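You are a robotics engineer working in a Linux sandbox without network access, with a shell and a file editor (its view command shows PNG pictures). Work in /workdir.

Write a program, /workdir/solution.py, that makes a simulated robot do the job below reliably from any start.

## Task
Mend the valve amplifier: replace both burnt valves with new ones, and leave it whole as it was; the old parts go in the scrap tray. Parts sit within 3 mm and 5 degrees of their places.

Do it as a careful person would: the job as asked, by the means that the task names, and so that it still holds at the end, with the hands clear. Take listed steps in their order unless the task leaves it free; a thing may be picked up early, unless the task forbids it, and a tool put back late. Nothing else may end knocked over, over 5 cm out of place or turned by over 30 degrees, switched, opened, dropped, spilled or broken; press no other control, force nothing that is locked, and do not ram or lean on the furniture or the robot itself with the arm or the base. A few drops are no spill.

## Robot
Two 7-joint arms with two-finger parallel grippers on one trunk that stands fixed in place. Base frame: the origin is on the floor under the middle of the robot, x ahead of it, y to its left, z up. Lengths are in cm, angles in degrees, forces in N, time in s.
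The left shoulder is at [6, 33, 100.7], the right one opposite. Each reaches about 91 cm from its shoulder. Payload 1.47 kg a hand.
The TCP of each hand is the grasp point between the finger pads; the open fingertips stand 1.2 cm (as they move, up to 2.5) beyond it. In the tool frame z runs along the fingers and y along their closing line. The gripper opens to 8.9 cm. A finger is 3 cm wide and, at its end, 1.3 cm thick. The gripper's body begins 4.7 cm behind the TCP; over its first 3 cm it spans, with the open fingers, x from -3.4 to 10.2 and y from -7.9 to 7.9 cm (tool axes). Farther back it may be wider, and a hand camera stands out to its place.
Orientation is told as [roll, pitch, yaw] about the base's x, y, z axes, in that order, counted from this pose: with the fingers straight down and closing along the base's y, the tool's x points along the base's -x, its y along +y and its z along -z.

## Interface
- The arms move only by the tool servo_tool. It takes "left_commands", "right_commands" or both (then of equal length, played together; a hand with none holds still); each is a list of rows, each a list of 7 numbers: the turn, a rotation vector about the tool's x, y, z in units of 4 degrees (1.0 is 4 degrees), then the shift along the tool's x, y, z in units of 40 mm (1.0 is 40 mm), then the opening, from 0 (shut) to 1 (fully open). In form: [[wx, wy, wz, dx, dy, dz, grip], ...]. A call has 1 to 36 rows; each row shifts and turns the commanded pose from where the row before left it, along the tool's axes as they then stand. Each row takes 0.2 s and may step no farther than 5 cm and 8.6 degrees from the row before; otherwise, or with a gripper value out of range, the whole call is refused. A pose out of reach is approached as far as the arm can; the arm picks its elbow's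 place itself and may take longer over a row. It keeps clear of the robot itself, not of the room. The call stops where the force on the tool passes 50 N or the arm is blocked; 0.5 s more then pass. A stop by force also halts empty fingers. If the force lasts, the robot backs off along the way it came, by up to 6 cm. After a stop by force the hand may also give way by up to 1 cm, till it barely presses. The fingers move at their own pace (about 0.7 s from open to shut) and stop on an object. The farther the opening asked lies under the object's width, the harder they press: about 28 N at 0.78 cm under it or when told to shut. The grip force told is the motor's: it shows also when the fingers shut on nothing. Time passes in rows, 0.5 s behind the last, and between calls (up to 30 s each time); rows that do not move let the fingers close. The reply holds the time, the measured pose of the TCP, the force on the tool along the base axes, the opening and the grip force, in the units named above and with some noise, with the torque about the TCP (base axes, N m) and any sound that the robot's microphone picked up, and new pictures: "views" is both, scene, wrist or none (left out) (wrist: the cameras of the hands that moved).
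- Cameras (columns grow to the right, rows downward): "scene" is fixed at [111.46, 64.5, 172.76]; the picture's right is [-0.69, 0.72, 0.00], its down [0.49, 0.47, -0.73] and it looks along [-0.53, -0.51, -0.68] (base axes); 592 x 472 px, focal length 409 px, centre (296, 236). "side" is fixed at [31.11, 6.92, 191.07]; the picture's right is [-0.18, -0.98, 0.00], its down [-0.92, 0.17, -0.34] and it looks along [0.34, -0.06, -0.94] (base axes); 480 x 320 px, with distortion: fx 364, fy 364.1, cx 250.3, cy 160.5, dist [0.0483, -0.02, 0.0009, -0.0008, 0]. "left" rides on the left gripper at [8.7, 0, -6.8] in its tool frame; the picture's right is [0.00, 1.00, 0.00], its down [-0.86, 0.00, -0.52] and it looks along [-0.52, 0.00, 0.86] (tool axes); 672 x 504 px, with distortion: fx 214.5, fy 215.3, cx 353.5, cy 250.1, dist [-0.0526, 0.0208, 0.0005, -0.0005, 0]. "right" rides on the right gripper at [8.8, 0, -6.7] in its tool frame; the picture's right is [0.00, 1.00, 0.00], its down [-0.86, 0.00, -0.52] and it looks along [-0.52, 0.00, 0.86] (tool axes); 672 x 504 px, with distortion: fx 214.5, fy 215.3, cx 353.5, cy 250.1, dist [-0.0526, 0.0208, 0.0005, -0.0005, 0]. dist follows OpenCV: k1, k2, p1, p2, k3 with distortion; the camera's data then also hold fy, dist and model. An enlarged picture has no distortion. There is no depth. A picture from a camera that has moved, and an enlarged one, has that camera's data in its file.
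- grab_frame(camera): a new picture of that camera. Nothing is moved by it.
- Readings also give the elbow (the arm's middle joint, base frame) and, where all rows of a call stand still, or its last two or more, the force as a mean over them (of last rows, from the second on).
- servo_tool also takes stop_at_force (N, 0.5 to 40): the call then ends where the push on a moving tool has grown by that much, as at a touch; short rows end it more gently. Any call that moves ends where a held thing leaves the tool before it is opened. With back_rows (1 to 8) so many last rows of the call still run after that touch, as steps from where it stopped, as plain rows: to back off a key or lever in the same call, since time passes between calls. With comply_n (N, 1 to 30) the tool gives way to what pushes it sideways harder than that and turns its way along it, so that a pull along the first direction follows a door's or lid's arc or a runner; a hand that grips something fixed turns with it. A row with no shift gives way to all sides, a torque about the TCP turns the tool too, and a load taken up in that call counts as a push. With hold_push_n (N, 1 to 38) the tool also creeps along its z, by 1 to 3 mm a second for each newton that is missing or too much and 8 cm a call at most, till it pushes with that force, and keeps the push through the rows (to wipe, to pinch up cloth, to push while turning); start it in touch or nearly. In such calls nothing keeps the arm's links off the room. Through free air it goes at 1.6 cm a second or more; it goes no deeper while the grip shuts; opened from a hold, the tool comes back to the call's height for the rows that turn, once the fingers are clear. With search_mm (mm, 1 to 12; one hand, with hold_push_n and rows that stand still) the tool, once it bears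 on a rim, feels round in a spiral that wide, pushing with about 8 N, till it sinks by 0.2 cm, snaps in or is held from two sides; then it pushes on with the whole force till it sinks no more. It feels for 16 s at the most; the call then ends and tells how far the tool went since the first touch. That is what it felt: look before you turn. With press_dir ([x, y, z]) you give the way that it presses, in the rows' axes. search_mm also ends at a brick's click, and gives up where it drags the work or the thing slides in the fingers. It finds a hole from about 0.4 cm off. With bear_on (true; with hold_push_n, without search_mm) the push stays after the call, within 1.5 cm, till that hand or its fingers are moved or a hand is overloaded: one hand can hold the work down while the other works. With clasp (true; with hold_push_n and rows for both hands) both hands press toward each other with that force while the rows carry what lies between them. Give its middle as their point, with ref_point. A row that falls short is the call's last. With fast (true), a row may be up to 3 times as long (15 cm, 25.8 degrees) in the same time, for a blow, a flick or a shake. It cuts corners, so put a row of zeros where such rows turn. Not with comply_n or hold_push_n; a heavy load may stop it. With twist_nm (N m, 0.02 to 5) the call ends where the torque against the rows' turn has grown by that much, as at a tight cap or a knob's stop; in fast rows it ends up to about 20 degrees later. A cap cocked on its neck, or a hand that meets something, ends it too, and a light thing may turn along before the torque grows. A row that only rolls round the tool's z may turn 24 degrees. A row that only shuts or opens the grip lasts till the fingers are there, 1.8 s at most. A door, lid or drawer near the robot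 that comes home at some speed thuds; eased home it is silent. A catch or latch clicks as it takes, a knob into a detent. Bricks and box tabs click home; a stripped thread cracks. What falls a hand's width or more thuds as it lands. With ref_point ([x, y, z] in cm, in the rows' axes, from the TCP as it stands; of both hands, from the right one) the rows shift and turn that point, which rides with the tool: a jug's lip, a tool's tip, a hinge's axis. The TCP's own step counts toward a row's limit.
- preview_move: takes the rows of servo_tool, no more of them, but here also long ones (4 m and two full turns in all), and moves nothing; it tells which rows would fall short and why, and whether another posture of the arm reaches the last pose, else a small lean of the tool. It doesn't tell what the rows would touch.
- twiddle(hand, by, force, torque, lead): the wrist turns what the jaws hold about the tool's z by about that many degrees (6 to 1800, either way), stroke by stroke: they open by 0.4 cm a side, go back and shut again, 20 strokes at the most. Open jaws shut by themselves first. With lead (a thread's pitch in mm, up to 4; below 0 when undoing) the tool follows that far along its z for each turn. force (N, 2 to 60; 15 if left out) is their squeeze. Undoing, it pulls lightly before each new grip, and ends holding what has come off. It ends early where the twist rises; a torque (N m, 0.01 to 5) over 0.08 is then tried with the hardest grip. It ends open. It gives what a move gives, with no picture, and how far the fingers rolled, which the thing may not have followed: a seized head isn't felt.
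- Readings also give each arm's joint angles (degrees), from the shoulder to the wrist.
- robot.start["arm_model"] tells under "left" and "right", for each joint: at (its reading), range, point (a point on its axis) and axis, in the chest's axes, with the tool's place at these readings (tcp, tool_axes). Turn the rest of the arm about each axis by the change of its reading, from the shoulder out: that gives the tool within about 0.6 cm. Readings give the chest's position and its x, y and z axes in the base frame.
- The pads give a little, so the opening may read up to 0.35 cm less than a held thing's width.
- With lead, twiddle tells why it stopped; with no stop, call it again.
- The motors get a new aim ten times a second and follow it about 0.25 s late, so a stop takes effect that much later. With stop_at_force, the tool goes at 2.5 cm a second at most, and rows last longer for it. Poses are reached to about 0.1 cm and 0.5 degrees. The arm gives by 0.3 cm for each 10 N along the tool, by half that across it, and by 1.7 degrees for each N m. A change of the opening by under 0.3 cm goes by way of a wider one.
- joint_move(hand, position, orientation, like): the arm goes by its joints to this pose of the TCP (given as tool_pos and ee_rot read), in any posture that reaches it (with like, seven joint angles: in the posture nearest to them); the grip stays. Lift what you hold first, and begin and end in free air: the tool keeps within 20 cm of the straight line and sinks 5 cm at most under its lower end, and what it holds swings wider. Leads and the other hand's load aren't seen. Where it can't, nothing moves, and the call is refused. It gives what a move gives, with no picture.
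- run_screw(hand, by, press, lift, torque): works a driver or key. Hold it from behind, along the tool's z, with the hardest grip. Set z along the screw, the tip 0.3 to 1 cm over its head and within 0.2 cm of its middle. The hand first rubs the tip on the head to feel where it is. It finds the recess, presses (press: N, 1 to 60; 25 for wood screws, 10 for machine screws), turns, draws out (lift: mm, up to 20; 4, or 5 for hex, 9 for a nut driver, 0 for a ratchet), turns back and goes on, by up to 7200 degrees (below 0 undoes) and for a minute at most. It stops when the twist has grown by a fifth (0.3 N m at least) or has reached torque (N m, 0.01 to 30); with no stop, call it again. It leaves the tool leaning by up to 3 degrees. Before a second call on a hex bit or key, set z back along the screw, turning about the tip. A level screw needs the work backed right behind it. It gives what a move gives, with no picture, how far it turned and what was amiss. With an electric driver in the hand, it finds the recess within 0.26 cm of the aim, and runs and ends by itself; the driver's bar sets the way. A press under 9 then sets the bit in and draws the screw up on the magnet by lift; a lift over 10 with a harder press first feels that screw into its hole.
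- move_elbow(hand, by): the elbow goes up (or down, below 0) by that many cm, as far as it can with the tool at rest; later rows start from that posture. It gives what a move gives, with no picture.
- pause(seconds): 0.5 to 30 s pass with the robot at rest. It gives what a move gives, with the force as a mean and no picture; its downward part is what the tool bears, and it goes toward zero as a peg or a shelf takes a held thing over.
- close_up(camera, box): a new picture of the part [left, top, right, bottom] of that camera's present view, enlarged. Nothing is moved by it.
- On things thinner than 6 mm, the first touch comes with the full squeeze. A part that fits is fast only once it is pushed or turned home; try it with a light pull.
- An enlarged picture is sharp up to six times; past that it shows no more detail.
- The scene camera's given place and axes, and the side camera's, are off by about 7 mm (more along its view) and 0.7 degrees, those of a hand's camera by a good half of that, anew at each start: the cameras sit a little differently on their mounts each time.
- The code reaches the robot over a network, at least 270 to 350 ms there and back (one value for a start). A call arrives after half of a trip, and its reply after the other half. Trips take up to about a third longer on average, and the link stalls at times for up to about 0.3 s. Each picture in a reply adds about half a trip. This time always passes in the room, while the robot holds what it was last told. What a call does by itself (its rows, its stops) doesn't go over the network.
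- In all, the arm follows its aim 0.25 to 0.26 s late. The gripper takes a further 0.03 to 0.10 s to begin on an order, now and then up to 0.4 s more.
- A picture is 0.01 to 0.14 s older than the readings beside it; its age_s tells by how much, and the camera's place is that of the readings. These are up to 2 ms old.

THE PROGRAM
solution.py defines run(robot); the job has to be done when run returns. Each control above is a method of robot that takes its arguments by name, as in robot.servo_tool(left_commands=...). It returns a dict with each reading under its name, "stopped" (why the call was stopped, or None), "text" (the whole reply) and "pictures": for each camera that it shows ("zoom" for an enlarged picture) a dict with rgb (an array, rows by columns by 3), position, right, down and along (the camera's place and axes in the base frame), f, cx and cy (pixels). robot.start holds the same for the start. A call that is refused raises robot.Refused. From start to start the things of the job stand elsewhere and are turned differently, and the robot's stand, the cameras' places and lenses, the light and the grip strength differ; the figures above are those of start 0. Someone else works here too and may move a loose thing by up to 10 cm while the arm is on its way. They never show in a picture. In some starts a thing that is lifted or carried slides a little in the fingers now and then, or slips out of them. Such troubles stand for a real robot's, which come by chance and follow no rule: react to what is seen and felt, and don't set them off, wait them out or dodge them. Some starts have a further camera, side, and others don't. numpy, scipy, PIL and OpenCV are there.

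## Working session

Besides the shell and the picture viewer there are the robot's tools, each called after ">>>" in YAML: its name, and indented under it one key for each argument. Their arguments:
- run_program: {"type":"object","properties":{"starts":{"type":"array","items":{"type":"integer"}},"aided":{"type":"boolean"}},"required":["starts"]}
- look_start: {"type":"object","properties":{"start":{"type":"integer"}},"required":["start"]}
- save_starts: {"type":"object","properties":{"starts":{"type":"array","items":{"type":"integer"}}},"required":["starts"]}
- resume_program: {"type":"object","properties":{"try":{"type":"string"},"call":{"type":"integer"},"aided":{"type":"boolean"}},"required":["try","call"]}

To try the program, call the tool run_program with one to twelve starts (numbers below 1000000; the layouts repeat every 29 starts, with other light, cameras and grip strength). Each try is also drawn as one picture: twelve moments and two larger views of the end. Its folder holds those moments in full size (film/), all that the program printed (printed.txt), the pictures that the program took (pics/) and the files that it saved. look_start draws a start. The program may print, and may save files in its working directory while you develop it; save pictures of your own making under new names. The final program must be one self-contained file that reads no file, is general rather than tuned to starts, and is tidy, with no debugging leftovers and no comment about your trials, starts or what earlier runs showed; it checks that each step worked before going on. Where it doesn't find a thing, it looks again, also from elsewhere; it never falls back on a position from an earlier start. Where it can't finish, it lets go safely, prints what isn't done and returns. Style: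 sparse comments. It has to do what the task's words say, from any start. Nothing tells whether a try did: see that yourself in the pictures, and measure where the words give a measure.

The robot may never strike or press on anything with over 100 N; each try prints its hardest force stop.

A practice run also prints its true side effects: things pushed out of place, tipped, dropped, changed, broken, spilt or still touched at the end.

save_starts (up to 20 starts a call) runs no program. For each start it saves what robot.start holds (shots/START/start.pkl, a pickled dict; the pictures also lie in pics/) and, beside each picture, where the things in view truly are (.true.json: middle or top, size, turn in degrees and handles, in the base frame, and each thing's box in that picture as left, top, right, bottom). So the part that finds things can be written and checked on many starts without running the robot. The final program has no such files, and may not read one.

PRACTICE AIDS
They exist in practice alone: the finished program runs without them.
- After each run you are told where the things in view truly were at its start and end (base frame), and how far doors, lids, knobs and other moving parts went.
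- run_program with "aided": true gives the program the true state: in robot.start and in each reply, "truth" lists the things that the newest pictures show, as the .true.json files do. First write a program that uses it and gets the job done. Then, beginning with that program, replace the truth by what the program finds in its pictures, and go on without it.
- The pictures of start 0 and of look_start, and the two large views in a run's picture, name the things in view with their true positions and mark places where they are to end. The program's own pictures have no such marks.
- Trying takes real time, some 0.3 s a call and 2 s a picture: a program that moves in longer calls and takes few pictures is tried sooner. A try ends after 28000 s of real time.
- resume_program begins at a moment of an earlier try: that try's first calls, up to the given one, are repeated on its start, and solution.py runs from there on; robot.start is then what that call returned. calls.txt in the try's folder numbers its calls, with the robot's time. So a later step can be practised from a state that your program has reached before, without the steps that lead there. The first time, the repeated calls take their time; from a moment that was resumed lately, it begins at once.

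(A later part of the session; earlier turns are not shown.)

```bash
cd /workdir && wc -l src/*.py && cat mk.sh && cat src/e_fit.py src/f_shapes.py
```

```text
  190 src/a_geom.py
  188 src/b_arm.py
  164 src/c_view.py
   60 src/d_cal.py
   53 src/dev.py
   33 src/e1.py
   54 src/e2.py
   83 src/e_fit.py
  166 src/f_shapes.py
  176 src/g_bench.py
  278 src/h_hand.py
  293 src/i_job.py
   52 src/x0.py
   38 src/x1.py
 1828 total
#!/bin/bash
cd /workdir
cat src/[a-k]_*.py src/dev.py > lib.py
cp lib.py solution.py
[ -n "$1" ] && cat lib.py src/$1.py > solution.py
python3 -c "import ast;ast.parse(open('solution.py').read())"


# ---------------------------------------------------------------- fitting outlines

def line(a, b, step=0.6):
    """A straight edge as short dashes."""
    a, b = vec(*a), vec(*b)
    n = max(2, round(norm(b - a) / step))
    pts = a + np.outer((np.arange(n) + 0.5) / n, b - a)
    return np.stack([pts, pts + 0.1 * unit(b - a)], 1)


def rectangle(x0, x1, y0, y1, z, step=0.6, trim=0.0):
    return np.concatenate([line((x, y0 + trim, z), (x, y1 - trim, z), step) for x in (x0, x1)]
                          + [line((x0 + trim, y, z), (x1 - trim, y, z), step) for y in (y0, y1)])


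def arc(radius, z, n=24, middle=0.0, half=np.pi):
    a = middle + half * ((2 * np.arange(n)[:, None] + 1) / n - 1) + vec(-0.0, 0.04)
    return np.stack([radius * np.cos(a), radius * np.sin(a), np.full_like(a, z)], -1)


def mirrored(*parts):
    """The parts with their mirror images in x and y."""
    dashes = np.concatenate(parts)
    return np.concatenate([dashes * vec(sx, sy, 1) for sx in (1, -1) for sy in (1, -1)])


def dashes_of(outline, pose, view):
    return outline(pose.inv()(view.pose.p)) if callable(outline) else outline


def quality(views, outline, pose, blur=0.08):
    """The share of an outline's visible part that lies on edges; it drops where little is visible."""
    dashes = [pose(dashes_of(outline, pose, v)) for v in views]
    hits = sum(v.response(d, blur).sum() for v, d in zip(views, dashes))
    seen = sum(int(v.sample(v.free, d[:, 0]).sum()) for v, d in zip(views, dashes))
    return float(hits / max(seen, 0.4 * sum(map(len, dashes))))


def scan(views, outline, pts, blur=0.22):
    """How well the outline of an upright round thing fits at each of many places."""
    total, count = np.zeros(len(pts)), np.zeros(len(pts))
    for view in views:
        ray = view.pose.p - pts
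        far = np.hypot(ray[:, 0], ray[:, 1]) + 1e-6
        seen = (view.sample(view.free, pts) > 0) & (ray @ view.pose.axis < -5) & (far < 1.5 * ray[:, 2])
        for band in np.unique(far[seen] // 6):
            here = seen & (far // 6 == band)
            dashes = outline(vec(far[here].mean(), 0, ray[here, 2].mean()))
            turns = Rotation.from_rotvec(np.outer(np.arctan2(ray[here, 1], ray[here, 0]), UP)).as_matrix()
            placed = dashes.reshape(-1, 3) @ turns.transpose(0, 2, 1) + pts[here, None]
            total[here] += view.response(placed.reshape(-1, *dashes.shape), blur).mean(1)
        count += seen
    return total / np.maximum(count, 2)


def fit(views, outline, pose, spread, fine=0.04):
    """The pose at which an outline best lies on the views' edges, and its quality.

    spread bounds the search: shifts along and turns about the pose's own axes."""
    rng = np.random.default_rng(0)
    size = np.linalg.norm(dashes_of(outline, pose, views[0])[:, 0].std(0))
    units = vec(1, 1, 1, *[1 / size] * 3)
    span = np.r_[spread[:3], np.radians(spread[3:])] / units
    blur = float(np.clip(span.max() / 5, 2 * fine, 0.9))
    x = rng.uniform(-1, 1, (int(np.clip(np.prod(np.maximum(2.5 * span / blur, 1)), 300, 12000)), 6)) * span
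    x[0], best = 0, pose
    for blur in np.r_[np.geomspace(blur, fine, int(2.5 * np.log2(blur / fine)) + 3), fine, fine]:
        moves, score = x * units, -0.01 * ((x / np.maximum(span, 1e-6)) ** 2).sum(1)
        turns = (Rotation.from_matrix(pose.R) * Rotation.from_rotvec(moves[:, 3:])).as_matrix()
        places = pose(moves[:, :3])
        for view in views:
            dashes = dashes_of(outline, best, view)
            for k in range(0, len(x), 1000):
                placed = dashes.reshape(-1, 3) @ turns[k:k + 1000].transpose(0, 2, 1) + places[k:k + 1000, None]
                score[k:k + 1000] += view.response(placed.reshape(-1, *dashes.shape), blur).mean(1) / len(views)
        order = np.argsort(-score)[:30]
        best, kept = Pose(places[order[0]], turns[order[0]]), x[order]
        a, b, c = kept[rng.integers(30, size=(3, 300))]
        x = a + 0.5 * (b - c) * (rng.random((300, 1)) < 0.5) + 0.8 * blur * rng.normal(size=(300, 6)) * rng.random((300, 1))
        x = np.clip(np.vstack([kept, x]), -span, span)
    return best, quality(views, outline, best, 2 * fine)


# ---------------------------------------------------------------- the things, in their own axes

CHASSIS_TOP = 5.5
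ROW = -3.2
SOCKETS = (-7.5, -2.0)
SMALL_VALVES = (3.4, 8.1)
SEATED = 8.9
SOCKET_DEPTH = 1.4
TRANSFORMERS = [(2.7, 10.3, 11.5), (-9.05, -2.9, 10.4)]
ROOF, HANDLE_TOP = 9.22, 11.45
TRAY_FLOOR = 0.4
SEAT = Pose((ROW, 0, CHASSIS_TOP))


class Part:
    """A thing on the bench: outline holds the edges that pictures show, shape the room that it takes."""

    # An outline can fit fairly in a wrong place, along its straight edges, but not surely.
    fair_fit, sure_fit = 0.3, 0.6

    def __init__(self, name, pose, on_amp=False):
        self.name, self.pose, self.on_amp = name, pose, on_amp
        self.skin = np.concatenate([s.skin() for s in self.shape(ORIGIN)])
        self.in_hand = self.lost = False

    @property
    def solids(self):
        return self.shape(self.pose)

    @property
    def corners(self):
        return np.concatenate([s.corners() for s in self.solids])

    def offset(self, pose):
        """How far any of its points would be from where it is, at another pose."""
        return np.linalg.norm(pose(self.skin) - self.pose(self.skin), axis=1).max()

    def is_at(self, pose, score):
        """Whether a fit is to be believed."""
        return score > self.sure_fit or (score > self.fair_fit and self.offset(pose) < 0.7)


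class Amp(Part):
    outline = np.concatenate([rectangle(-7.5, 7.5, -13.5, 13.5, CHASSIS_TOP)]
                             + [rectangle(3.62, 5.78, *t) for t in TRANSFORMERS])
    slack = (1.2, 1.2, 0, 0, 0, 5)

    @staticmethod
    def shape(pose):
        return ([Box(pose, (-7.5, -13.5, 0), (7.5, 13.5, CHASSIS_TOP + 0.2)), Box(pose, (-9.3, -7.3, 1.5), (-7.5, 3.2, 3.7))]
                + [Box(pose, (2.2, y0, CHASSIS_TOP), (6.8, y1, top)) for y0, y1, top in TRANSFORMERS]
                + [Rod(pose * Pose((ROW, y, 0)), 1.05, CHASSIS_TOP, 10.9) for y in SMALL_VALVES]
                + [Rod(pose * Pose((ROW, y, 0)), 0.3, CHASSIS_TOP, CHASSIS_TOP + 1.5) for y in (-12.1, 12.1)])


class Tray(Part):
    outline = rectangle(-7.5, 7.5, -6.75, 6.75, 2.9, trim=1.2)
    slack = (1.2, 1.2, 0, 0, 0, 8)

    @staticmethod
    def shape(pose):
        return ([Box(pose, (x - 0.3, -6.75, 0), (x + 0.3, 6.75, 3)) for x in (-7.2, 7.2)]
                + [Box(pose, (-7.5, y - 0.3, 0), (7.5, y + 0.3, 3)) for y in (-6.45, 6.45)])

    def holds(self, p):
        return bool(np.all(np.abs(self.pose.inv()(p)) < (6.5, 5.8, 5.5)))


class Cage(Part):
    outline = np.concatenate([rectangle(-0.52, 0.52, -3.4, 3.4, HANDLE_TOP, 0.5, 0.2), mirrored(
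        line((1.6, 0, ROOF), (1.6, 10.8, ROOF)), line((0, 10.8, ROOF), (1.6, 10.8, ROOF), 0.2),
        line((1.6, 10.78, ROOF), (3.3, 10.78, 7.3), 0.3))])
    width, opening = 1.4, 4.6
    slack, play = (1.5, 1.5, 0, 0, 0, 8), (0.15, 1.5, 1.6, 8, 1, 1)

    @staticmethod
    def shape(pose):
        return [Box(pose, (-3.4, -10.8, 0), (3.4, 10.8, 7.3)), Box(pose, (-2.5, -10.8, 7.3), (2.5, 10.8, 8.3)),
                Box(pose, (-1.6, -10.8, 8.3), (1.6, 10.8, ROOF)), Box(pose, (-0.75, -3.6, ROOF), (0.75, 3.6, HANDLE_TOP)),
                Box(pose, (-2, -13.2, 0), (2, 13.2, 0.3))]

    def grasps(self, floor):
        """Ways to hold the handle: each is a cost and the tool poses that hold it so."""
        return [(abs(lean - 15) / 40 + (az > 0), [self.pose * Pose((ROOF + 0.3 + finger_drop(lean)) * UP, leaning(az, lean))])
                for az in (-90, 90) for lean in (15, 25, 35, 0)]

    def between(self, tool):
        """Its pose in the tool's axes, once the fingers have shut on it."""
        held = tool.inv() * self.pose
        return held.moved(vec(0, -held(HANDLE_TOP * UP)[1], 0))


class Valve(Part):
    """A power valve; its middle is the origin and its top is up."""

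    width, opening = 2.83, 4.8
    play = (0.8, 0.15, 1.2, 1.5, 12, 0)

    # Where the coating of the glass ends, and the edges inside it.
    coating, plates = 3.05, [(0.72, -0.2, 0.72, 1.6, 5)]

    @classmethod
    def outline(cls, eye):
        toward, far = np.arctan2(eye[1], eye[0]), np.hypot(eye[0], eye[1])

        def ring(radius, z, n):
            return arc(radius, z, n, toward, np.clip(np.arccos(min(radius / far, 1)), 1.0, 1.4))

        def flanks(r0, z0, r1, z1, n):
            ways = [heading(np.degrees(toward + k * np.arccos(min(r0 / far, 1)))) for k in (1, -1)]
            return [line(r0 * w + z0 * UP, r1 * w + z1 * UP, (z1 - z0) / n) for w in ways]

        parts = [ring(1.45, cls.coating, 10), ring(1.61, -1.05, 14), ring(1.61, -3.1, 10)]
        parts.append(arc(1.245, 4.1, 28) if eye[2] > 4.1 + 0.3 * far else ring(1.245, 4.1, 10))
        if abs(eye[2]) > 1.8 * far:
            return np.concatenate(parts + [ring(1.45, -1.05, 10)])
        sides = [(1.61, -3.1, 1.61, -1.05, 7), (1.45, 2.4, 1.3, 3.9, 4)] + cls.plates
        return np.concatenate(parts + [edge for side in sides for edge in flanks(*side)])

    @staticmethod
    def shape(pose):
        return [Rod(pose, 1.6, -3.1, 4.5), Rod(pose, 1.0, -4.5, -3.1)]

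    @staticmethod
    def lying(spot, az):
        """Poses on its side on a spot of a floor, with the top toward az and either side up."""
        tipped = Pose(spot + 1.55 * UP, yaw_matrix(az) @ spin((0, np.radians(92), 0)))
        return [tipped, tipped * upright(ORIGIN.p, 180)]

    @staticmethod
    def standing(spot):
        """Poses on its pins on a spot of a floor."""
        return [upright(spot + 4.5 * UP, yaw) for yaw in range(0, 360, 15)]

    @property
    def stands(self):
        return self.pose.tilt < 45

    @property
    def slack(self):
        return (1.5, 1.5, 0, 0, 0, 0) if self.stands else (0.1, 1.5, 1.5, 15, 0, 0)

    def grasps(self, floor):
        """Ways to hold the glass: each is a cost and the tool poses that hold it so."""
        if self.stands:
            return [(lean / 60, [self.pose * Pose(2.7 * UP, leaning(az - self.pose.yaw, lean)) for az in range(0, 360, 15)])
                    for lean in (0, 12, 25)]
        top, grasps = azimuth(self.pose.axis), []
        ways = [(0, top, -27), (0.3, top, -15), (0.6, top, 0), (0.9, top, 15), (1.2, top, 35),
                (0.2, top + 180, 52), (0.5, top + 180, 40), (1.0, top + 180, 25), (1.2, top + 180, 0)]
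        for (cost, az, lean), (extra, along) in itertools.product(ways, ((0, 1.2), (0.25, 2.6))):
            tcp = self.pose(along * UP) - np.sin(np.radians(lean)) * heading(az)
            grasps.append((cost + extra, [Pose(tcp, leaning(az, lean)).at_height(floor + 0.3 + finger_drop(lean))]))
        return grasps

    def between(self, tool):
        """Its pose in the tool's axes, once the fingers have shut on it."""
        held = tool.inv() * self.pose
        y, z = vec(0, 1, 0), unit(held.axis * (1, 0, 1))
        return Pose(held.p * (1, 0, 1), np.column_stack([np.cross(y, z), y, z]))


class BurntValve(Valve):
    coating, plates = 1.6, [(1.45, 1.6, 1.45, 2.6, 3)]
```

```bash
cd /workdir && cat src/g_bench.py
```

```text
# ---------------------------------------------------------------- the bench

def best_views(views, point, count=4):
    """The views that show a point from nearest."""
    def cost(view):
        ray = point - view.pose.p
        return norm(ray) + 100 * (view.sample(view.free, point) == 0 or ray @ view.pose.axis < 5)
    return sorted(views, key=cost)[:count]


class Bench:
    """What is known of the desk and the things on it."""

    CELL = 0.5
    XS, YS = np.arange(15, 100, CELL), np.arange(-60, 95, CELL)
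    TRUNK = Box(ORIGIN, (-20, -45, 0), (12, 45, 102))

    def __init__(self):
        self.desk = 75.0
        self.amp = self.tray = self.cage = None
        self.burnt, self.new = [], []
        self.bare = np.zeros((len(self.XS), len(self.YS)), bool)
        self.clutter = np.zeros(self.bare.shape, np.float32)

    def parts(self, *skip):
        """The things whose places on the bench are known."""
        return [p for p in [self.amp, self.tray, self.cage] + self.burnt + self.new
                if p and p not in skip and not p.in_hand]

    def solids(self, *skip):
        return [s for part in self.parts(*skip) for s in part.solids]

    def level(self, height):
        return grid(self.XS, self.YS, self.desk + height)

    def lookup(self, layer, pts):
        index = np.round((pts[..., :2] - (self.XS[0], self.YS[0])) / self.CELL).astype(int)
        return layer[np.clip(index[..., 0], 0, len(self.XS) - 1), np.clip(index[..., 1], 0, len(self.YS) - 1)]

    def gap(self, pts, solids, most=2.5):
        """The least distance from the points to the solids, the desk and its clutter."""
        gap = min(most, (pts[:, 2] - self.desk - self.lookup(self.clutter, pts)).min())
        lo, hi = pts.min(0) - most, pts.max(0) + most
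        for solid in solids + [self.TRUNK]:
            if np.all(solid.middle + solid.reach > lo) and np.all(solid.middle - solid.reach < hi):
                gap = min(gap, solid.distance(pts).min())
        return gap

    @property
    def ceiling(self):
        """The height of the tallest thing that the hands pass over."""
        return max([self.desk + (13.5 if self.cage else 17)] + [p.corners[:, 2].max() for p in self.parts()])

    def socket(self, y):
        return self.amp.pose((ROW, y, SEATED))

    def seated(self, y):
        """Poses of a valve in a socket."""
        return Valve.standing(self.socket(y) - 4.5 * UP)

    def floor_at(self, pts):
        """The height of what a thing would rest on."""
        on_amp, on_tray = (np.all(np.abs(part.pose.inv()(pts)[..., :2]) < half, -1)
                           for part, half in ((self.amp, (7.5, 13.5)), (self.tray, (7.2, 6.4))))
        return self.desk + CHASSIS_TOP * on_amp + TRAY_FLOOR * on_tray

    def move(self, part, pose):
        """Note a new pose of a part, and of what it carries."""
        change = pose * part.pose.inv()
        for other in self.parts(part):
            if other.on_amp if part is self.amp else part is self.tray and part.holds(other.pose.p):
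                other.pose = change * other.pose
        part.pose, part.lost = pose, False

    def spot_amp(self, views):
        """Where the amplifier roughly is, or None."""
        bare = np.nan_to_num(np.fmax.reduce(gather(views, "wood", self.level(4))))
        red = mean_seen(gather(views, "red", self.level(2)))
        middle, score = best_block(1 - np.maximum(bare, np.minimum(2 * red, 1)), self.XS, self.YS, (15, 27))
        return middle + self.desk * UP if score > 0.5 else None

    def find_amp(self, views, rough, with_cage):
        """The amplifier's pose near a rough one, or None."""
        outline = np.concatenate([Amp.outline] + [Cage.outline + (ROW, 0, CHASSIS_TOP)] * with_cage)
        views = best_views(views, rough.p)
        for far in (5, 11):
            pose, score = max((fit(views, outline, rough, (far, far, 0, 0, 0, turn), 0.06) for turn in (4, 30)), key=lambda f: f[1])
            if score > 0.45:
                break
        note("find amp", pose, score)
        return pose if score > Amp.fair_fit else None

    def find_tray(self, views):
        """The tray's pose, or None."""
        middle, score = best_block(mean_seen(gather(views, "red", self.level(2))), self.XS, self.YS, (15, 13.5))
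        if score < 0.3:
            return None
        rough = upright(middle + self.desk * UP, self.tray.pose.yaw if self.tray else 0)
        pose, score = fit(best_views(views, middle), Tray.outline, rough, (3, 3, 0, 0, 0, 40), 0.08)
        note("find tray", pose, score)
        return pose if score > Tray.fair_fit else None

    def find_cage(self, views):
        """The cage's pose near where it last was, or None."""
        last = upright(self.cage.pose.p, self.cage.pose.yaw)
        views, found = best_views(views, last.p), []
        if norm((last.p - self.amp.pose.p)[:2]) < 22:
            for near in (last, self.amp.pose * SEAT):
                found.append(fit(views, Cage.outline, near.at_height(self.desk + CHASSIS_TOP + 1), (3, 3, 1.5, 8, 8, 15), 0.06))
        found.append(fit(views, Cage.outline, last.at_height(self.desk), (12, 12, 0, 0, 0, 50), 0.06))
        pose, score = max(found, key=lambda f: f[1])
        pose, score = fit(views, Cage.outline, pose, (0.8, 0.8, 0.8, 5, 8, 3))
        note("find cage", pose, score)
        return pose if score > Cage.fair_fit else None

    def find_valves(self, views, kind, middle, radius, *skip):
        """Yield the poses of valves near a place that are none of the known parts, the likelier first."""
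        pts = self.level(0)
        pts[..., 2] = self.floor_at(pts) + 2
        blobs = cv2.GaussianBlur(mean_seen(gather(views, "odd", pts)), (0, 0), 1.2)
        on_desk = ndimage.uniform_filter(self.bare.astype(float), 17) > 0.3
        wanted = on_desk & (np.linalg.norm((pts - middle)[..., :2], axis=-1) < radius)
        peaks = wanted & (blobs > 0.45) & (blobs == ndimage.maximum_filter(blobs, 9))
        taken = self.solids(*skip)
        for p in pts[peaks][np.argsort(-blobs[peaks])][:30]:
            if min(s.distance(p) for s in taken) < 0.9:
                continue
            near = best_views(views, p)
            sunk = 0.6 if p[2] > self.desk + CHASSIS_TOP else 0.0
            pose, score = fit(near, kind.outline, Pose(p + (2.5 - sunk) * UP), (1.6, 1.6, sunk + 0.1, 0, 0, 0), 0.07)
            if score < 0.33:
                sides = [Valve.lying(p - 2 * UP + 0.5 * heading(az), az)[0] for az in (0, 90, 180, 270)]
                pose, score = max([(pose, score)] + [fit(near, kind.outline, side, (0.2, 1.5, 3.5, 50, 0, 0), 0.07)
                                                     for side in sides], key=lambda f: f[1])
            note("candidate", pose, score)
            if score > Valve.fair_fit and min(s.distance(pose.p) for s in taken) > 0.5:
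                taken += Valve.shape(pose)
                yield pose

    def map_desk(self, views):
        """Note where the desk is bare, and how tall the other things on it are."""
        views = [view.without(self.solids()) for view in views]
        ground = gather(views, "wood", self.level(0.1))
        seen = np.isfinite(ground).any(0)
        known = np.min([s.distance(self.level(1.5)) for s in self.solids()], 0)
        known[self.floor_at(self.level(0)) > self.desk] = 0
        self.bare[seen] = mean_seen(ground)[seen] > 0.55
        self.bare |= known < 0.8
        regions, _ = ndimage.label(ndimage.binary_opening(ndimage.binary_closing(self.bare), iterations=3))
        main = regions == np.bincount(regions[regions > 0]).argmax()
        desk = np.zeros(seen.shape, np.uint8)
        cv2.fillConvexPoly(desk, cv2.convexHull(cv2.findNonZero(main.astype(np.uint8))), 1)
        self.bare &= desk > 0
        filled = ~self.bare & seen & ndimage.binary_erosion(desk, iterations=3)
        height = 0.8 * filled
        for z, top in ((1.5, 3), (4.5, 6.5), (8, 12)):
            filled &= np.nansum(gather(views, "wood", self.level(z)), 0) < 0.5
            filled = ndimage.binary_opening(filled & ((known > 4) | (top <= 3)), np.ones((3, 3)))
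            height[filled] = top
        self.clutter = np.where(seen | (known < 2), ndimage.maximum_filter(height, 3), self.clutter)

    def free_spots(self, part, pose, near, shoulder):
        """Places on the bare desk, at an arm's easy reach, for a part turned as in pose; the better first."""
        ground = self.level(1.5)
        room = np.minimum(ndimage.distance_transform_edt(ndimage.median_filter(self.bare, 2)) * self.CELL,
                          np.min([s.distance(ground) for s in self.solids(part)], 0))
        room[self.floor_at(ground) > self.desk] = 0
        glass = np.min([np.full(room.shape, 12.0)] + [v.solids[0].distance(ground) for v in self.new if v is not part], 0)
        spots = grid(self.XS[::4], self.YS[::4], self.desk).reshape(-1, 3)
        spots = spots[np.abs(np.linalg.norm((spots - shoulder)[:, :2], axis=1) - 46) < 18]
        footprint = spots[:, None] + (part.skin @ pose.R.T)[::3]
        room, glass = self.lookup(room, footprint).min(1), self.lookup(glass, footprint).min(1)
        score = np.minimum(room, 7) + 0.3 * glass - 0.05 * np.linalg.norm((spots - near)[:, :2], axis=1)
        return [spots[k] for k in np.argsort(-score)[:80] if room[k] > 1.2]
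```

```bash
cd /workdir && cat src/i_job.py
```

```text
# ---------------------------------------------------------------- the job

TRIES = 8
# Views of the bench: place from the amplifier, distance, turn from the arm's bearing, lean.
SURVEYS = {"right": [((-2, -16), 32, 0, 25), ((-2, -14), 34, 75, 0), ((-2, -10), 34, -90, 5), ((4, -12), 32, 30, 15)],
           "left": [((-9, 4), 36, 0, 25), ((-4, 14), 37, -100, 0), ((-2, 14), 37, 100, 0), ((-8, 28), 35, 0, 25),
                    ((-4, 40), 37, -100, 0), ((-6, 56), 35, 0, 25)]}


class Job:
    def __init__(self, robot):
        self.robot, self.bench = robot, Bench()
        readings = dict(robot.start)
        self.left, self.right = (Hand(robot, side, readings, self.bench) for side in ("left", "right"))
        self.first_views = [View(pic) for pic in robot.start["pictures"].values()]
        self.active = None

    def steps(self):
        return ([("finding the parts", self.find_parts), ("taking the cage off", self.take_cage_off)]
                + [(f"scrapping burnt valve {k + 1}", partial(self.scrap, k)) for k in (0, 1)]
                + [("checking the scrap tray", self.check_tray)]
                + [(f"fitting new valve {k + 1}", partial(self.fit_valve, y)) for k, y in enumerate(SOCKETS)]
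                + [("putting the cage back", self.put_cage_back)])

    def run(self):
        todo = self.steps()
        while todo and self.attempt(*todo[0]):
            todo.pop(0)
        for hand in (self.left, self.right):
            self.attempt(f"clearing the {hand.side} hand", partial(self.clear, hand))
        print("Not done: " + "; ".join(name for name, _ in todo) if todo else "The amplifier is mended.")

    def attempt(self, name, step):
        """Do a step, beginning it again from how things stand whenever it goes wrong."""
        for again in range(TRIES):
            try:
                if again and self.active and not self.active.load:
                    self.active.let_go()
                note("== " + name)
                step()
                return True
            except (Trouble, self.robot.Refused) as trouble:
                print(f"{name}: {trouble}")
                note(f"!! {name}: {trouble}")
        return False

    def use(self, hand):
        """Make this hand the working one, with the other out of its way."""
        if self.active not in (hand, None):
            self.active.park()
        self.active = hand
        return hand

    def clear(self, hand):
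        if hand.load and not self.attempt(f"putting down the {hand.load.name}", partial(self.put_down, hand)):
            hand.line(hand.aim.at_height(self.bench.desk), step=0.4, stop_at_force=4)
            hand.let_go()
        hand.park()

    def put_down(self, hand):
        if hand.load:
            self.put_aside(self.use(hand))

    # ------------------------------------------------------------ looking

    def survey(self, hand, middle):
        self.use(hand).grip(FULL_OPENING)
        views = [hand.survey(middle + vec(*offset, 0), *way) for offset, *way in SURVEYS[hand.side]]
        return [view for view in views if view]

    def find_parts(self):
        bench = self.bench
        middle = bench.spot_amp(self.first_views)
        self.first_views = []
        if middle is None:
            views = [self.use(hand).survey(vec(50, y, bench.desk), 45, 0, 10)
                     for hand, y in ((self.right, -25), (self.right, -5), (self.left, 5), (self.left, 30))]
            middle = bench.spot_amp([view for view in views if view])
        if middle is None:
            raise Trouble("the amplifier is not in view")
        views = {}
        for hand in (self.right, self.left):
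            views[hand] = self.survey(hand, middle)
            bench.desk = calibrate(hand, views[hand], middle)
            note("desk", None, bench.desk, len(views[hand]), hand.camera.p)
        both = views[self.left] + views[self.right]
        amp, tray = bench.find_amp(both, upright((*middle[:2], bench.desk)), True), bench.find_tray(both)
        if not (amp and tray):
            raise Trouble("the amplifier and the tray were not both found")
        bench.amp, bench.tray = Amp("amplifier", amp), Tray("scrap tray", tray)
        bench.cage = Cage("cage", amp * SEAT, on_amp=True)
        bench.burnt = [BurntValve("burnt valve", upright(bench.socket(y)), on_amp=True) for y in SOCKETS]
        bench.new = []
        bench.map_desk(both)
        bench.new = [Valve("new valve", pose) for pose in itertools.islice(bench.find_valves(both, Valve, amp.p, 75), 2)]
        if len(bench.new) < 2:
            raise Trouble("two new valves were not found")
        bench.map_desk(both)

    def find_again(self, hand, base, views=None):
        """Look at the amplifier or the tray from all round; gives how far from its former place it is."""
        bench = self.bench
        views = [view.without(bench.solids(base)) for view in views or hand.survey_round(base.pose.p, 34)]
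        pose = views and (bench.find_tray(views) if base is bench.tray else bench.find_amp(views, base.pose, False))
        if not pose:
            raise Trouble(f"the {base.name} is not in view")
        offset = base.offset(pose)
        bench.move(base, pose)
        return offset

    def search(self, hand, part):
        """Look for a lost part round where it last was, then all over the bench."""
        bench = self.bench
        self.use(hand).grip(FULL_OPENING)
        views = hand.survey_round(part.pose.p)
        if part.on_amp:
            self.find_again(hand, bench.amp, views)
        last = part.pose.p
        for radius in (18, 120):
            if radius > 18:
                views += self.survey(hand, bench.amp.pose.p)
            if part is bench.cage:
                pose = bench.find_cage(views)
            else:
                found = bench.find_valves(views, type(part), last, radius, part)
                pose = next((p for p in found if part in bench.burnt or not bench.tray.holds(p.p)), None)
            if pose:
                bench.move(part, pose)
                bench.map_desk(views)
                return
        raise Trouble(f"the {part.name} was not found")

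    # ------------------------------------------------------------ handling

    def spots(self, hand, part):
        """Poses in which a part can be put aside, as lists of equally good ones."""
        bench, near = self.bench, part.pose.p
        if part is bench.cage:
            turned = bench.amp.pose
            return [[Pose(p, turned.R)] for p in bench.free_spots(part, turned, near, hand.shoulder)]
        free = bench.free_spots(part, ORIGIN, near, hand.shoulder)[::6]
        roomy = bench.free_spots(part, Valve.lying(near, 180)[0], near, hand.shoulder)[::20]
        return ([Valve.standing(p) for p in free]
                + [Valve.lying(p, hand.bearing(p) + turn) for p in roomy for turn in (135, 225)])

    def put_aside(self, hand):
        place = hand.place_among(self.spots(hand, hand.load))
        hand.carry(place.raised(2))
        hand.set_down(place)

    def bring(self, hand, place, base):
        """Carry the load to a pose over the amplifier or the tray, and see that this has not been moved."""
        hand.carry(place)
        if not (hand.look_at_amp() if base is self.bench.amp else hand.look_at_tray()):
            if self.find_again(hand, base) > 0.8:
                raise Trouble(f"the {base.name} has been moved")
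            hand.carry(place)

    def take_cage_off(self):
        hand, bench, cage = self.use(self.left), self.bench, self.bench.cage
        if not hand.load:
            if cage.lost:
                self.search(hand, cage)
            if bench.amp.pose.inv()(cage.pose.p)[2] < 1 and cage.pose.tilt < 5:
                return
            hand.pick(cage, hand.grasp_for(cage, [bench.amp.pose * SEAT]))
        self.lift_cage(hand)
        self.put_aside(hand)

    def lift_cage(self, hand):
        """Draw the cage straight up off the valves, if it is over them."""
        seat = self.bench.amp.pose * SEAT
        if norm((hand.load.pose.p - seat.p)[:2]) > 4 or hand.load.pose.p[2] > seat.p[2] + 9:
            return
        hand.move(hand.aim.raised(max(0, seat.p[2] + 2.2 - hand.load.corners[:, 2].min())), step=1)
        hand.look_at_load()
        hand.move(seat.at_height(hand.load.pose.p[2]) * hand.held.inv(), step=1)
        hand.move(seat.raised(10.3) * hand.held.inv(), step=1.5)
        hand.look_at_load()

    def tray_places(self, valve):
        bench = self.bench
        tray = bench.tray.pose
        places = [Valve.standing(tray((x * k, 2.8 * k, TRAY_FLOOR))) for x in (2.8, -2.8, 0) for k in (-1, 1)]
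        places += [Valve.lying(tray(side * heading(az + 90) + TRAY_FLOOR * UP), tray.yaw + az)
                   for side in (2.4, -2.4, 0) for az in (0, 90, 180, 270)]
        others = [s for v in bench.burnt if v is not valve for s in v.solids]
        return [poses for poses in places if min(s.distance(poses[0](valve.skin)).min() for s in others) > 1]

    def scrap(self, index):
        hand, bench, valve = self.use(self.right), self.bench, self.bench.burnt[index]
        if not hand.load:
            if valve.lost:
                self.search(hand, valve)
            if bench.tray.holds(valve.pose.p):
                return
            hand.pick(valve, hand.grasp_for(valve, *self.tray_places(valve)))
            hand.move(hand.aim.raised(SOCKET_DEPTH + 1.6), step=0.3)
        place = hand.place_among(self.tray_places(valve))
        self.bring(hand, place.raised(4.5), bench.tray)
        hand.set_down(place)

    def check_tray(self):
        hand, bench = self.use(self.right), self.bench
        if not hand.load and hand.survey(bench.tray.pose.p + 4 * UP, 24, 45, 10):
            for valve in bench.burnt:
                hand.locate(valve)
            if any(valve.lost for valve in bench.burnt):
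                self.find_again(hand, bench.tray)
        for index in (0, 1):
            self.scrap(index)

    def fit_valve(self, y):
        hand, bench = self.use(self.left), self.bench
        for _ in range(3):
            if not hand.load:
                self.take_new_valve(hand, y)
            place = hand.place_for(hand.load, hand.held, bench.seated(y))
            if place:
                return self.plug(hand, y, place.yaw)
            self.put_aside(hand)
        raise Trouble("no grip was found that lets the valve into its socket")

    def take_new_valve(self, hand, y):
        """Pick up the valve that is the easier to bring to a socket."""
        bench = self.bench
        loose = sorted((v for v in bench.new if not v.on_amp), key=lambda v: norm(v.pose.p - bench.socket(y)))
        for valve in loose:
            if valve.lost:
                self.search(hand, valve)
        if norm(loose[0].pose.p - bench.socket(y)) < 3:
            loose = loose[:1]
        for detour, valve in itertools.product((False, True), loose):
            grasp = hand.grasp_for(valve, *(self.spots(hand, valve) if detour else [bench.seated(y)]))
            if grasp:
                hand.pick(valve, grasp)
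                hand.move(hand.aim.raised(SOCKET_DEPTH + 1.6), step=0.6)
                hand.look_at_load()
                return
        raise Trouble("no new valve can be grasped where it is")

    def plug(self, hand, y, yaw):
        """Push the held valve home in a socket, try it, let go and look at it."""
        bench, valve = self.bench, hand.load
        self.bring(hand, upright(bench.socket(y), yaw).raised(SOCKET_DEPTH + 2), bench.amp)
        place = upright(bench.socket(y), yaw)
        hand.line_up(place.raised(SOCKET_DEPTH + 0.8))
        if hand.lower(place, 8) > 0.6:
            hand.press(10, search_mm=5)
        hand.press(12)
        hand.look_at_load()
        note("pushed", None, valve.pose.p - place.p, part=valve)
        if valve.pose.p[2] - place.p[2] > 0.4 or not hand.holds_fast():
            hand.move(hand.aim.raised(SOCKET_DEPTH + 1.6), step=0.3)
            raise Trouble("the valve did not go home")
        valve.pose = place
        hand.let_go()
        if not hand.locate(valve, (0.5, 0.5, 0, 0, 0, 0)) or norm(valve.pose.p - place.p) > 0.3:
            raise Trouble("the valve does not sit in its socket")
        valve.on_amp = True

    def put_cage_back(self):
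        hand, bench, cage = self.use(self.left), self.bench, self.bench.cage
        if not hand.load:
            if cage.lost:
                self.search(hand, cage)
            hand.pick(cage, hand.grasp_for(cage, [bench.amp.pose * SEAT]))
            hand.move(hand.aim.raised(2), step=1)
            hand.look_at_load()
        if norm((cage.pose.p - bench.amp.pose(SEAT.p))[:2]) > 2.5:
            self.bring(hand, (bench.amp.pose * SEAT).raised(10.3), bench.amp)
            hand.line_up((bench.amp.pose * SEAT).raised(9.8))
        hand.move((bench.amp.pose * SEAT).raised(2.2) * hand.held.inv(), step=0.5, stop_at_force=6)
        hand.look_at_amp()
        place = bench.amp.pose * SEAT
        hand.line_up(place.raised(2.0))
        if hand.lower(place, 6) > 0.5:
            hand.press(8, search_mm=5)
            hand.look_at_load()
        if cage.pose.p[2] - place.p[2] > 0.5:
            hand.move(hand.aim.raised(1.2))
            raise Trouble("the cage did not go down over its pins")
        cage.pose = place
        hand.let_go()
        if not hand.locate(cage, (0.6, 0.6, 0.8, 4, 4, 3)) or cage.offset(place) > 0.6:
            raise Trouble("the cage does not sit on the amplifier")
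        cage.on_amp = True


def run(robot):
    Job(robot).run()
```

```bash
cd /workdir && cat src/h_hand.py
```

```text
# ---------------------------------------------------------------- hands at the bench

class Hand(Arm):
    """An arm that moves among the things on the bench, looks at them and handles them."""

    def __init__(self, robot, side, readings, bench):
        super().__init__(robot, side, readings)
        self.bench = bench
        self.load = self.held = None

    def body(self):
        """Points on the hand and its load, in the tool's axes."""
        skin = hand_skin(round(self.width, 1))
        return np.concatenate([skin, self.held(self.load.skin)]) if self.load else skin

    def reach(self, pose):
        """Joint angles for a pose at which the links keep clear of the robot and the room, or None."""
        q = self.posture(pose) if norm((pose.p - WRIST * pose.axis - self.shoulder)[:2]) > 20 else None
        if q is None or self.swing(q) > self.elbow_room:
            return None
        gap = self.bench.gap(self.links(q)[8:], self.bench.solids(), LINK_RADIUS + 2)
        return q if gap > LINK_RADIUS + 1 else None

    def move(self, *goals, **options):
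        """Go along straight lines, where nothing should be in the way."""
        stopped = self.line(*goals, **options)
        self.check_load(stopped)
        if stopped:
            raise Trouble(f"the {self.side} hand was stopped: {stopped}")

    def glide(self, goal):
        """Go to a pose by the lowest way that clears everything."""
        start, body, solids = self.aim, self.body(), self.bench.solids()
        margin = 2.2 if self.load else 1.5
        q = self.reach(goal)
        if q is None and start.turn_to(goal) > 30:
            raise Trouble(f"the {self.side} hand can't get there")
        change = np.zeros(7) if q is None else q - self.joints
        shares = np.linspace(0, 1, int(np.abs(change[4:]).max() / 50) + 2)[1:-1]
        marks = [start] + [Pose(start.toward(goal, t).p, self.forward(self.joints + t * change)[0].R) for t in shares] + [goal]
        way = [start]
        for a, b in zip(marks, marks[1:]):
            n = int(max(norm((b.p - a.p)[:2]) / 2, a.turn_to(b) / 5)) + 1
            way += [a.toward(b, k / n) for k in range(1, n + 1)]
        heights = []
        for pose in way:
            heights.append(pose.p[2])
            while self.bench.gap(pose.at_height(heights[-1])(body), solids) < margin and heights[-1] < self.bench.ceiling + 25:
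                heights[-1] += 0.5
        heights = ndimage.maximum_filter1d(heights, 3)
        heights = np.minimum(np.maximum.accumulate(heights), np.maximum.accumulate(heights[::-1])[::-1])
        way = [pose.at_height(z) for pose, z in zip(way, heights)]
        for leg in ([way[0]], way[1:], [goal]):
            if norm(leg[-1].p - self.aim.p) > 0.05 or len(leg) > 1:
                self.move(*leg, step=2.2)

    def travel(self, goal):
        """Go to a pose; the empty hand goes far by its joints, high over the bench."""
        body = self.body()
        start, end = (p.raised(max(0, self.bench.ceiling + 5.5 - p(body)[:, 2].min())) for p in (self.aim, goal))
        q = self.reach(end)
        if self.load or q is None or (norm(goal.p - self.aim.p) < 15 and self.aim.turn_to(goal) < 25):
            return self.glide(goal)
        if start.p[2] > self.aim.p[2]:
            self.move(start)
        stopped = self.jump(end, self.tucked(end, q))
        if stopped:
            raise Trouble(f"the {self.side} hand was stopped: {stopped}")
        if end.p[2] > goal.p[2]:
            self.move(goal)

    def park(self):
        self.travel(Pose(self.shoulder + vec(29, 0, 18), leaning(0, 0)))

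    def survey(self, target, distance, turn, lean):
        """A picture of a place from about this side of it; None if no such pose can be reached."""
        for share, tilt in itertools.product((1, 0.8, 1.2, 0.6, 0.3), (lean, 10, 0, 25, 40)):
            pose = self.eye_pose(target, distance, self.bearing(target) + share * turn, tilt)
            if self.reach(pose) is not None and self.bench.gap(pose(self.body()), self.bench.solids(), 5) > 4:
                self.travel(pose)
                self.call("pause", seconds=0.6)
                return self.look_past_load()
        return None

    def survey_round(self, target, distance=27):
        views = [self.survey(target, distance, turn, lean) for turn, lean in ((-90, 5), (0, 25), (90, 5))]
        return [view for view in views if view]

    def choose(self, options, part, rise):
        """Yield those (cost, tool pose) options that have room round a part and are in reach, the better first."""
        skin, others = hand_skin(part.opening), self.bench.solids(part)
        rooms = [self.bench.gap(pose(skin), others, 1.5) for _, pose in options]
        rolls = [abs(wrap(azimuth(pose.R[:, 1]) + 90 - self.bearing(pose.p))) for _, pose in options]
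        costs = [cost - room + roll / 500 for (cost, _), room, roll in zip(options, rooms, rolls)]
        for k in np.argsort(costs):
            pose = options[k][1]
            if rooms[k] > 0.15 and self.reach(pose) is not None and self.reach(pose.raised(rise)) is not None:
                yield pose

    def place_for(self, part, held, places, rise=7.0):
        """Which of some poses suits the hand best for a part held like this; None if none does."""
        options = [(self.aim.turn_to(tool) / 500, tool) for tool in (place * held.inv() for place in places)]
        return next((tool * held for tool in self.choose(options, part, rise)), None)

    def place_among(self, aims):
        """A pose for the load from the first list of poses that has one in reach."""
        for places in aims:
            place = self.place_for(self.load, self.held, places)
            if place:
                return place
        raise Trouble(f"there is no free place in reach for the {self.load.name}")

    def grasp_for(self, part, *aims):
        """A grasp of a part that lets it be put in one of the poses of the first list that allows any; or None."""
        ways = [(cost, next(self.choose([(0, tool) for tool in tools], part, 7), None))
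                for cost, tools in part.grasps(self.bench.floor_at(part.pose.p))]
        grasps = self.choose([(cost, tool) for cost, tool in ways if tool], part, 7)
        for places, grasp in itertools.product(aims, grasps):
            if self.place_for(part, part.between(grasp), places, 11):
                return grasp
        return None

    def locate(self, part, spread=None):
        """Look at a part from here and note where it is; tells whether it is there."""
        view = self.zoom(part.corners + 1.2 * unit(part.corners - part.corners.mean(0)))
        pose, score = fit([view], part.outline, part.pose, spread or part.slack)
        note("locate " + part.name, pose, score, part=part)
        if part.is_at(pose, score):
            self.bench.move(part, pose)
        else:
            part.lost = True
        return not part.lost

    def pick(self, part, grasp):
        """Shut the fingers on a part, following it where it stands a little elsewhere."""
        if grasp is None:
            raise Trouble(f"the {part.name} can't be grasped where it is")
        grasp = part.pose.inv() * grasp
        self.grip(part.opening)
        for _ in range(3):
            tool = part.pose * grasp
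            hover = tool.raised(part.corners[:, 2].max() + 1.5 - tool(hand_skin(part.opening))[:, 2].min())
            self.travel(hover)
            if not self.locate(part):
                raise Trouble(f"the {part.name} is not where it was")
            if norm((part.pose * grasp).p - tool.p) < 0.6:
                break
        tool = part.pose * grasp
        self.move(tool.at_height(hover.p[2]))
        self.move(tool, step=0.5, stop_at_force=5)
        seen = part.pose
        if not self.locate(part) or norm(part.pose.p - seen.p) > 0.7:
            raise Trouble(f"the {part.name} is not between the fingers")
        self.settle(part.pose * grasp)
        self.grip(0)
        if abs(self.width - part.width) > 0.35:
            part.lost = True
            raise Trouble(f"the fingers missed the {part.name}")
        self.load, self.held = part, part.between(self.pose)
        part.in_hand, part.on_amp = True, False

    def check_load(self, stopped=None):
        """Note where the load is; it is lost if it has left the fingers."""
        part = self.load
        if part and (self.width < part.width - 0.5 or "left the tool" in (stopped or "")):
            part.pose, part.lost = self.pose * self.held, True
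            part.pose = part.pose.raised(self.bench.floor_at(part.pose.p) - part.corners[:, 2].min())
            self.load, part.in_hand = None, False
            raise Trouble(f"the {part.name} slipped out of the fingers")
        if part:
            part.pose = self.pose * self.held

    def look_at_load(self):
        """See how the load sits in the fingers."""
        part = self.load
        self.check_load()
        view = self.zoom(part.corners + 0.8 * unit(part.corners - part.corners.mean(0)))
        views = [view.showing(part.solids) if isinstance(part, Valve) else view]
        # The pose known so far gets a head start.
        pose, score = part.pose, quality(views, part.outline, part.pose) + 0.07
        scores = [score - 0.07]
        for share, enough in ((0.25, 1.0), (1, 0.8), (2, 0.62)):
            if score < enough:
                other, its_score = fit(views, part.outline, part.pose, share * np.array(part.play))
                scores.append(its_score)
                end_on = angle(other.axis, view.pose.p - other.p) < 12
                if its_score > score and not end_on:
                    pose, score = other, its_score
        note("in hand " + part.name, pose, np.array(scores), (self.held.inv() * self.pose.inv() * pose).p, part=part)
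        if score > part.fair_fit:
            self.held, part.pose = self.pose.inv() * pose, pose
        return score > part.fair_fit

    def look_past_load(self):
        self.check_load()
        return self.look().without(self.load.solids) if self.load else self.look()

    def look_at_amp(self):
        """Note just where the amplifier is; tells whether it is about where it was."""
        amp = self.bench.amp
        pose, score = fit([self.look_past_load().without(self.bench.solids(amp))], amp.outline, amp.pose, amp.slack)
        note("amp", pose, score, amp.offset(pose), part=amp)
        there = amp.is_at(pose, score)
        if there:
            self.bench.move(amp, pose)
        return there

    def look_at_tray(self):
        """Whether the tray is still where it was."""
        tray = self.bench.tray
        view = self.look_past_load().without(self.bench.solids(tray))
        pose, score = fit([view], tray.outline, tray.pose, tray.slack, 0.08)
        wood = gather([view], "wood", tray.pose(grid(np.linspace(-6.5, 6.5, 27), np.linspace(-5.8, 5.8, 24), 2.9)))
        note("tray", pose, score, float(mean_seen(wood.ravel(), 1)), part=tray)
        return score > tray.fair_fit and mean_seen(wood.ravel(), 1) < 0.04

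    def carry(self, place):
        self.travel(place * self.held.inv())

    def line_up(self, place):
        """Bring the load to a pose near by, looking at how it sits till that no longer changes."""
        for _ in range(3):
            before = self.held
            self.look_at_load()
            if self.reach(place * self.held.inv()) is None:
                raise Trouble(f"the {self.load.name} sits too crooked in the fingers")
            self.settle(place * self.held.inv())
            if norm(before.p - self.held.p) < 0.4 and before.turn_to(self.held) < 3:
                break
        self.check_load()

    def lower(self, place, force):
        """Lower the load till it touches; gives how far over the place it then is."""
        tool = place * self.held.inv()
        stopped = self.line(tool.raised(-0.8), step=0.2, stop_at_force=force)
        self.check_load(stopped)
        if abs(self.load.pose.p[2] - place.p[2]) > 0.5:
            self.look_at_load()
        note("lowered", None, bool(stopped), self.load.pose.p - place.p, part=self.load)
        return self.load.pose.p[2] - place.p[2]

    def holds_fast(self):
        """Whether the load stays put under a light pull."""
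        height, pull, lift = self.pose.p[2], 0.0, 0.0
        while pull < 2.5 and lift < 0.9:
            pull, lift = -self.nudge(0.15 * UP)[2], lift + 0.15
        note("pull", None, pull, lift, self.pose.p[2] - height)
        self.nudge(-lift * UP)
        return pull >= 2.5

    def let_go(self):
        """Open the fingers and draw them up clear of what they held."""
        part, self.load = self.load, None
        self.grip(part.opening if part else FULL_OPENING / 2)
        if part:
            part.in_hand = False
        self.rise()

    def rise(self, margin=1.5):
        body, solids, lift = self.body(), self.bench.solids(), 0.0
        while lift < 20 and self.bench.gap(self.aim.raised(lift)(body), solids) < margin:
            lift += 0.5
        if lift:
            self.move(self.aim.raised(lift), step=1.5)

    def set_down(self, place):
        """Put the load on a level floor, and see that it is there."""
        part = self.load
        self.line_up(place.raised(1.2))
        if abs(self.lower(place, 3.5)) > 0.6:
            self.move(self.aim.raised(2))
            raise Trouble(f"the {part.name} did not come to rest where it should")
        part.pose = Pose((*part.pose.p[:2], place.p[2]), place.R)
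        self.let_go()
        if not self.locate(part):
            raise Trouble(f"the {part.name} is not where it was put")
```

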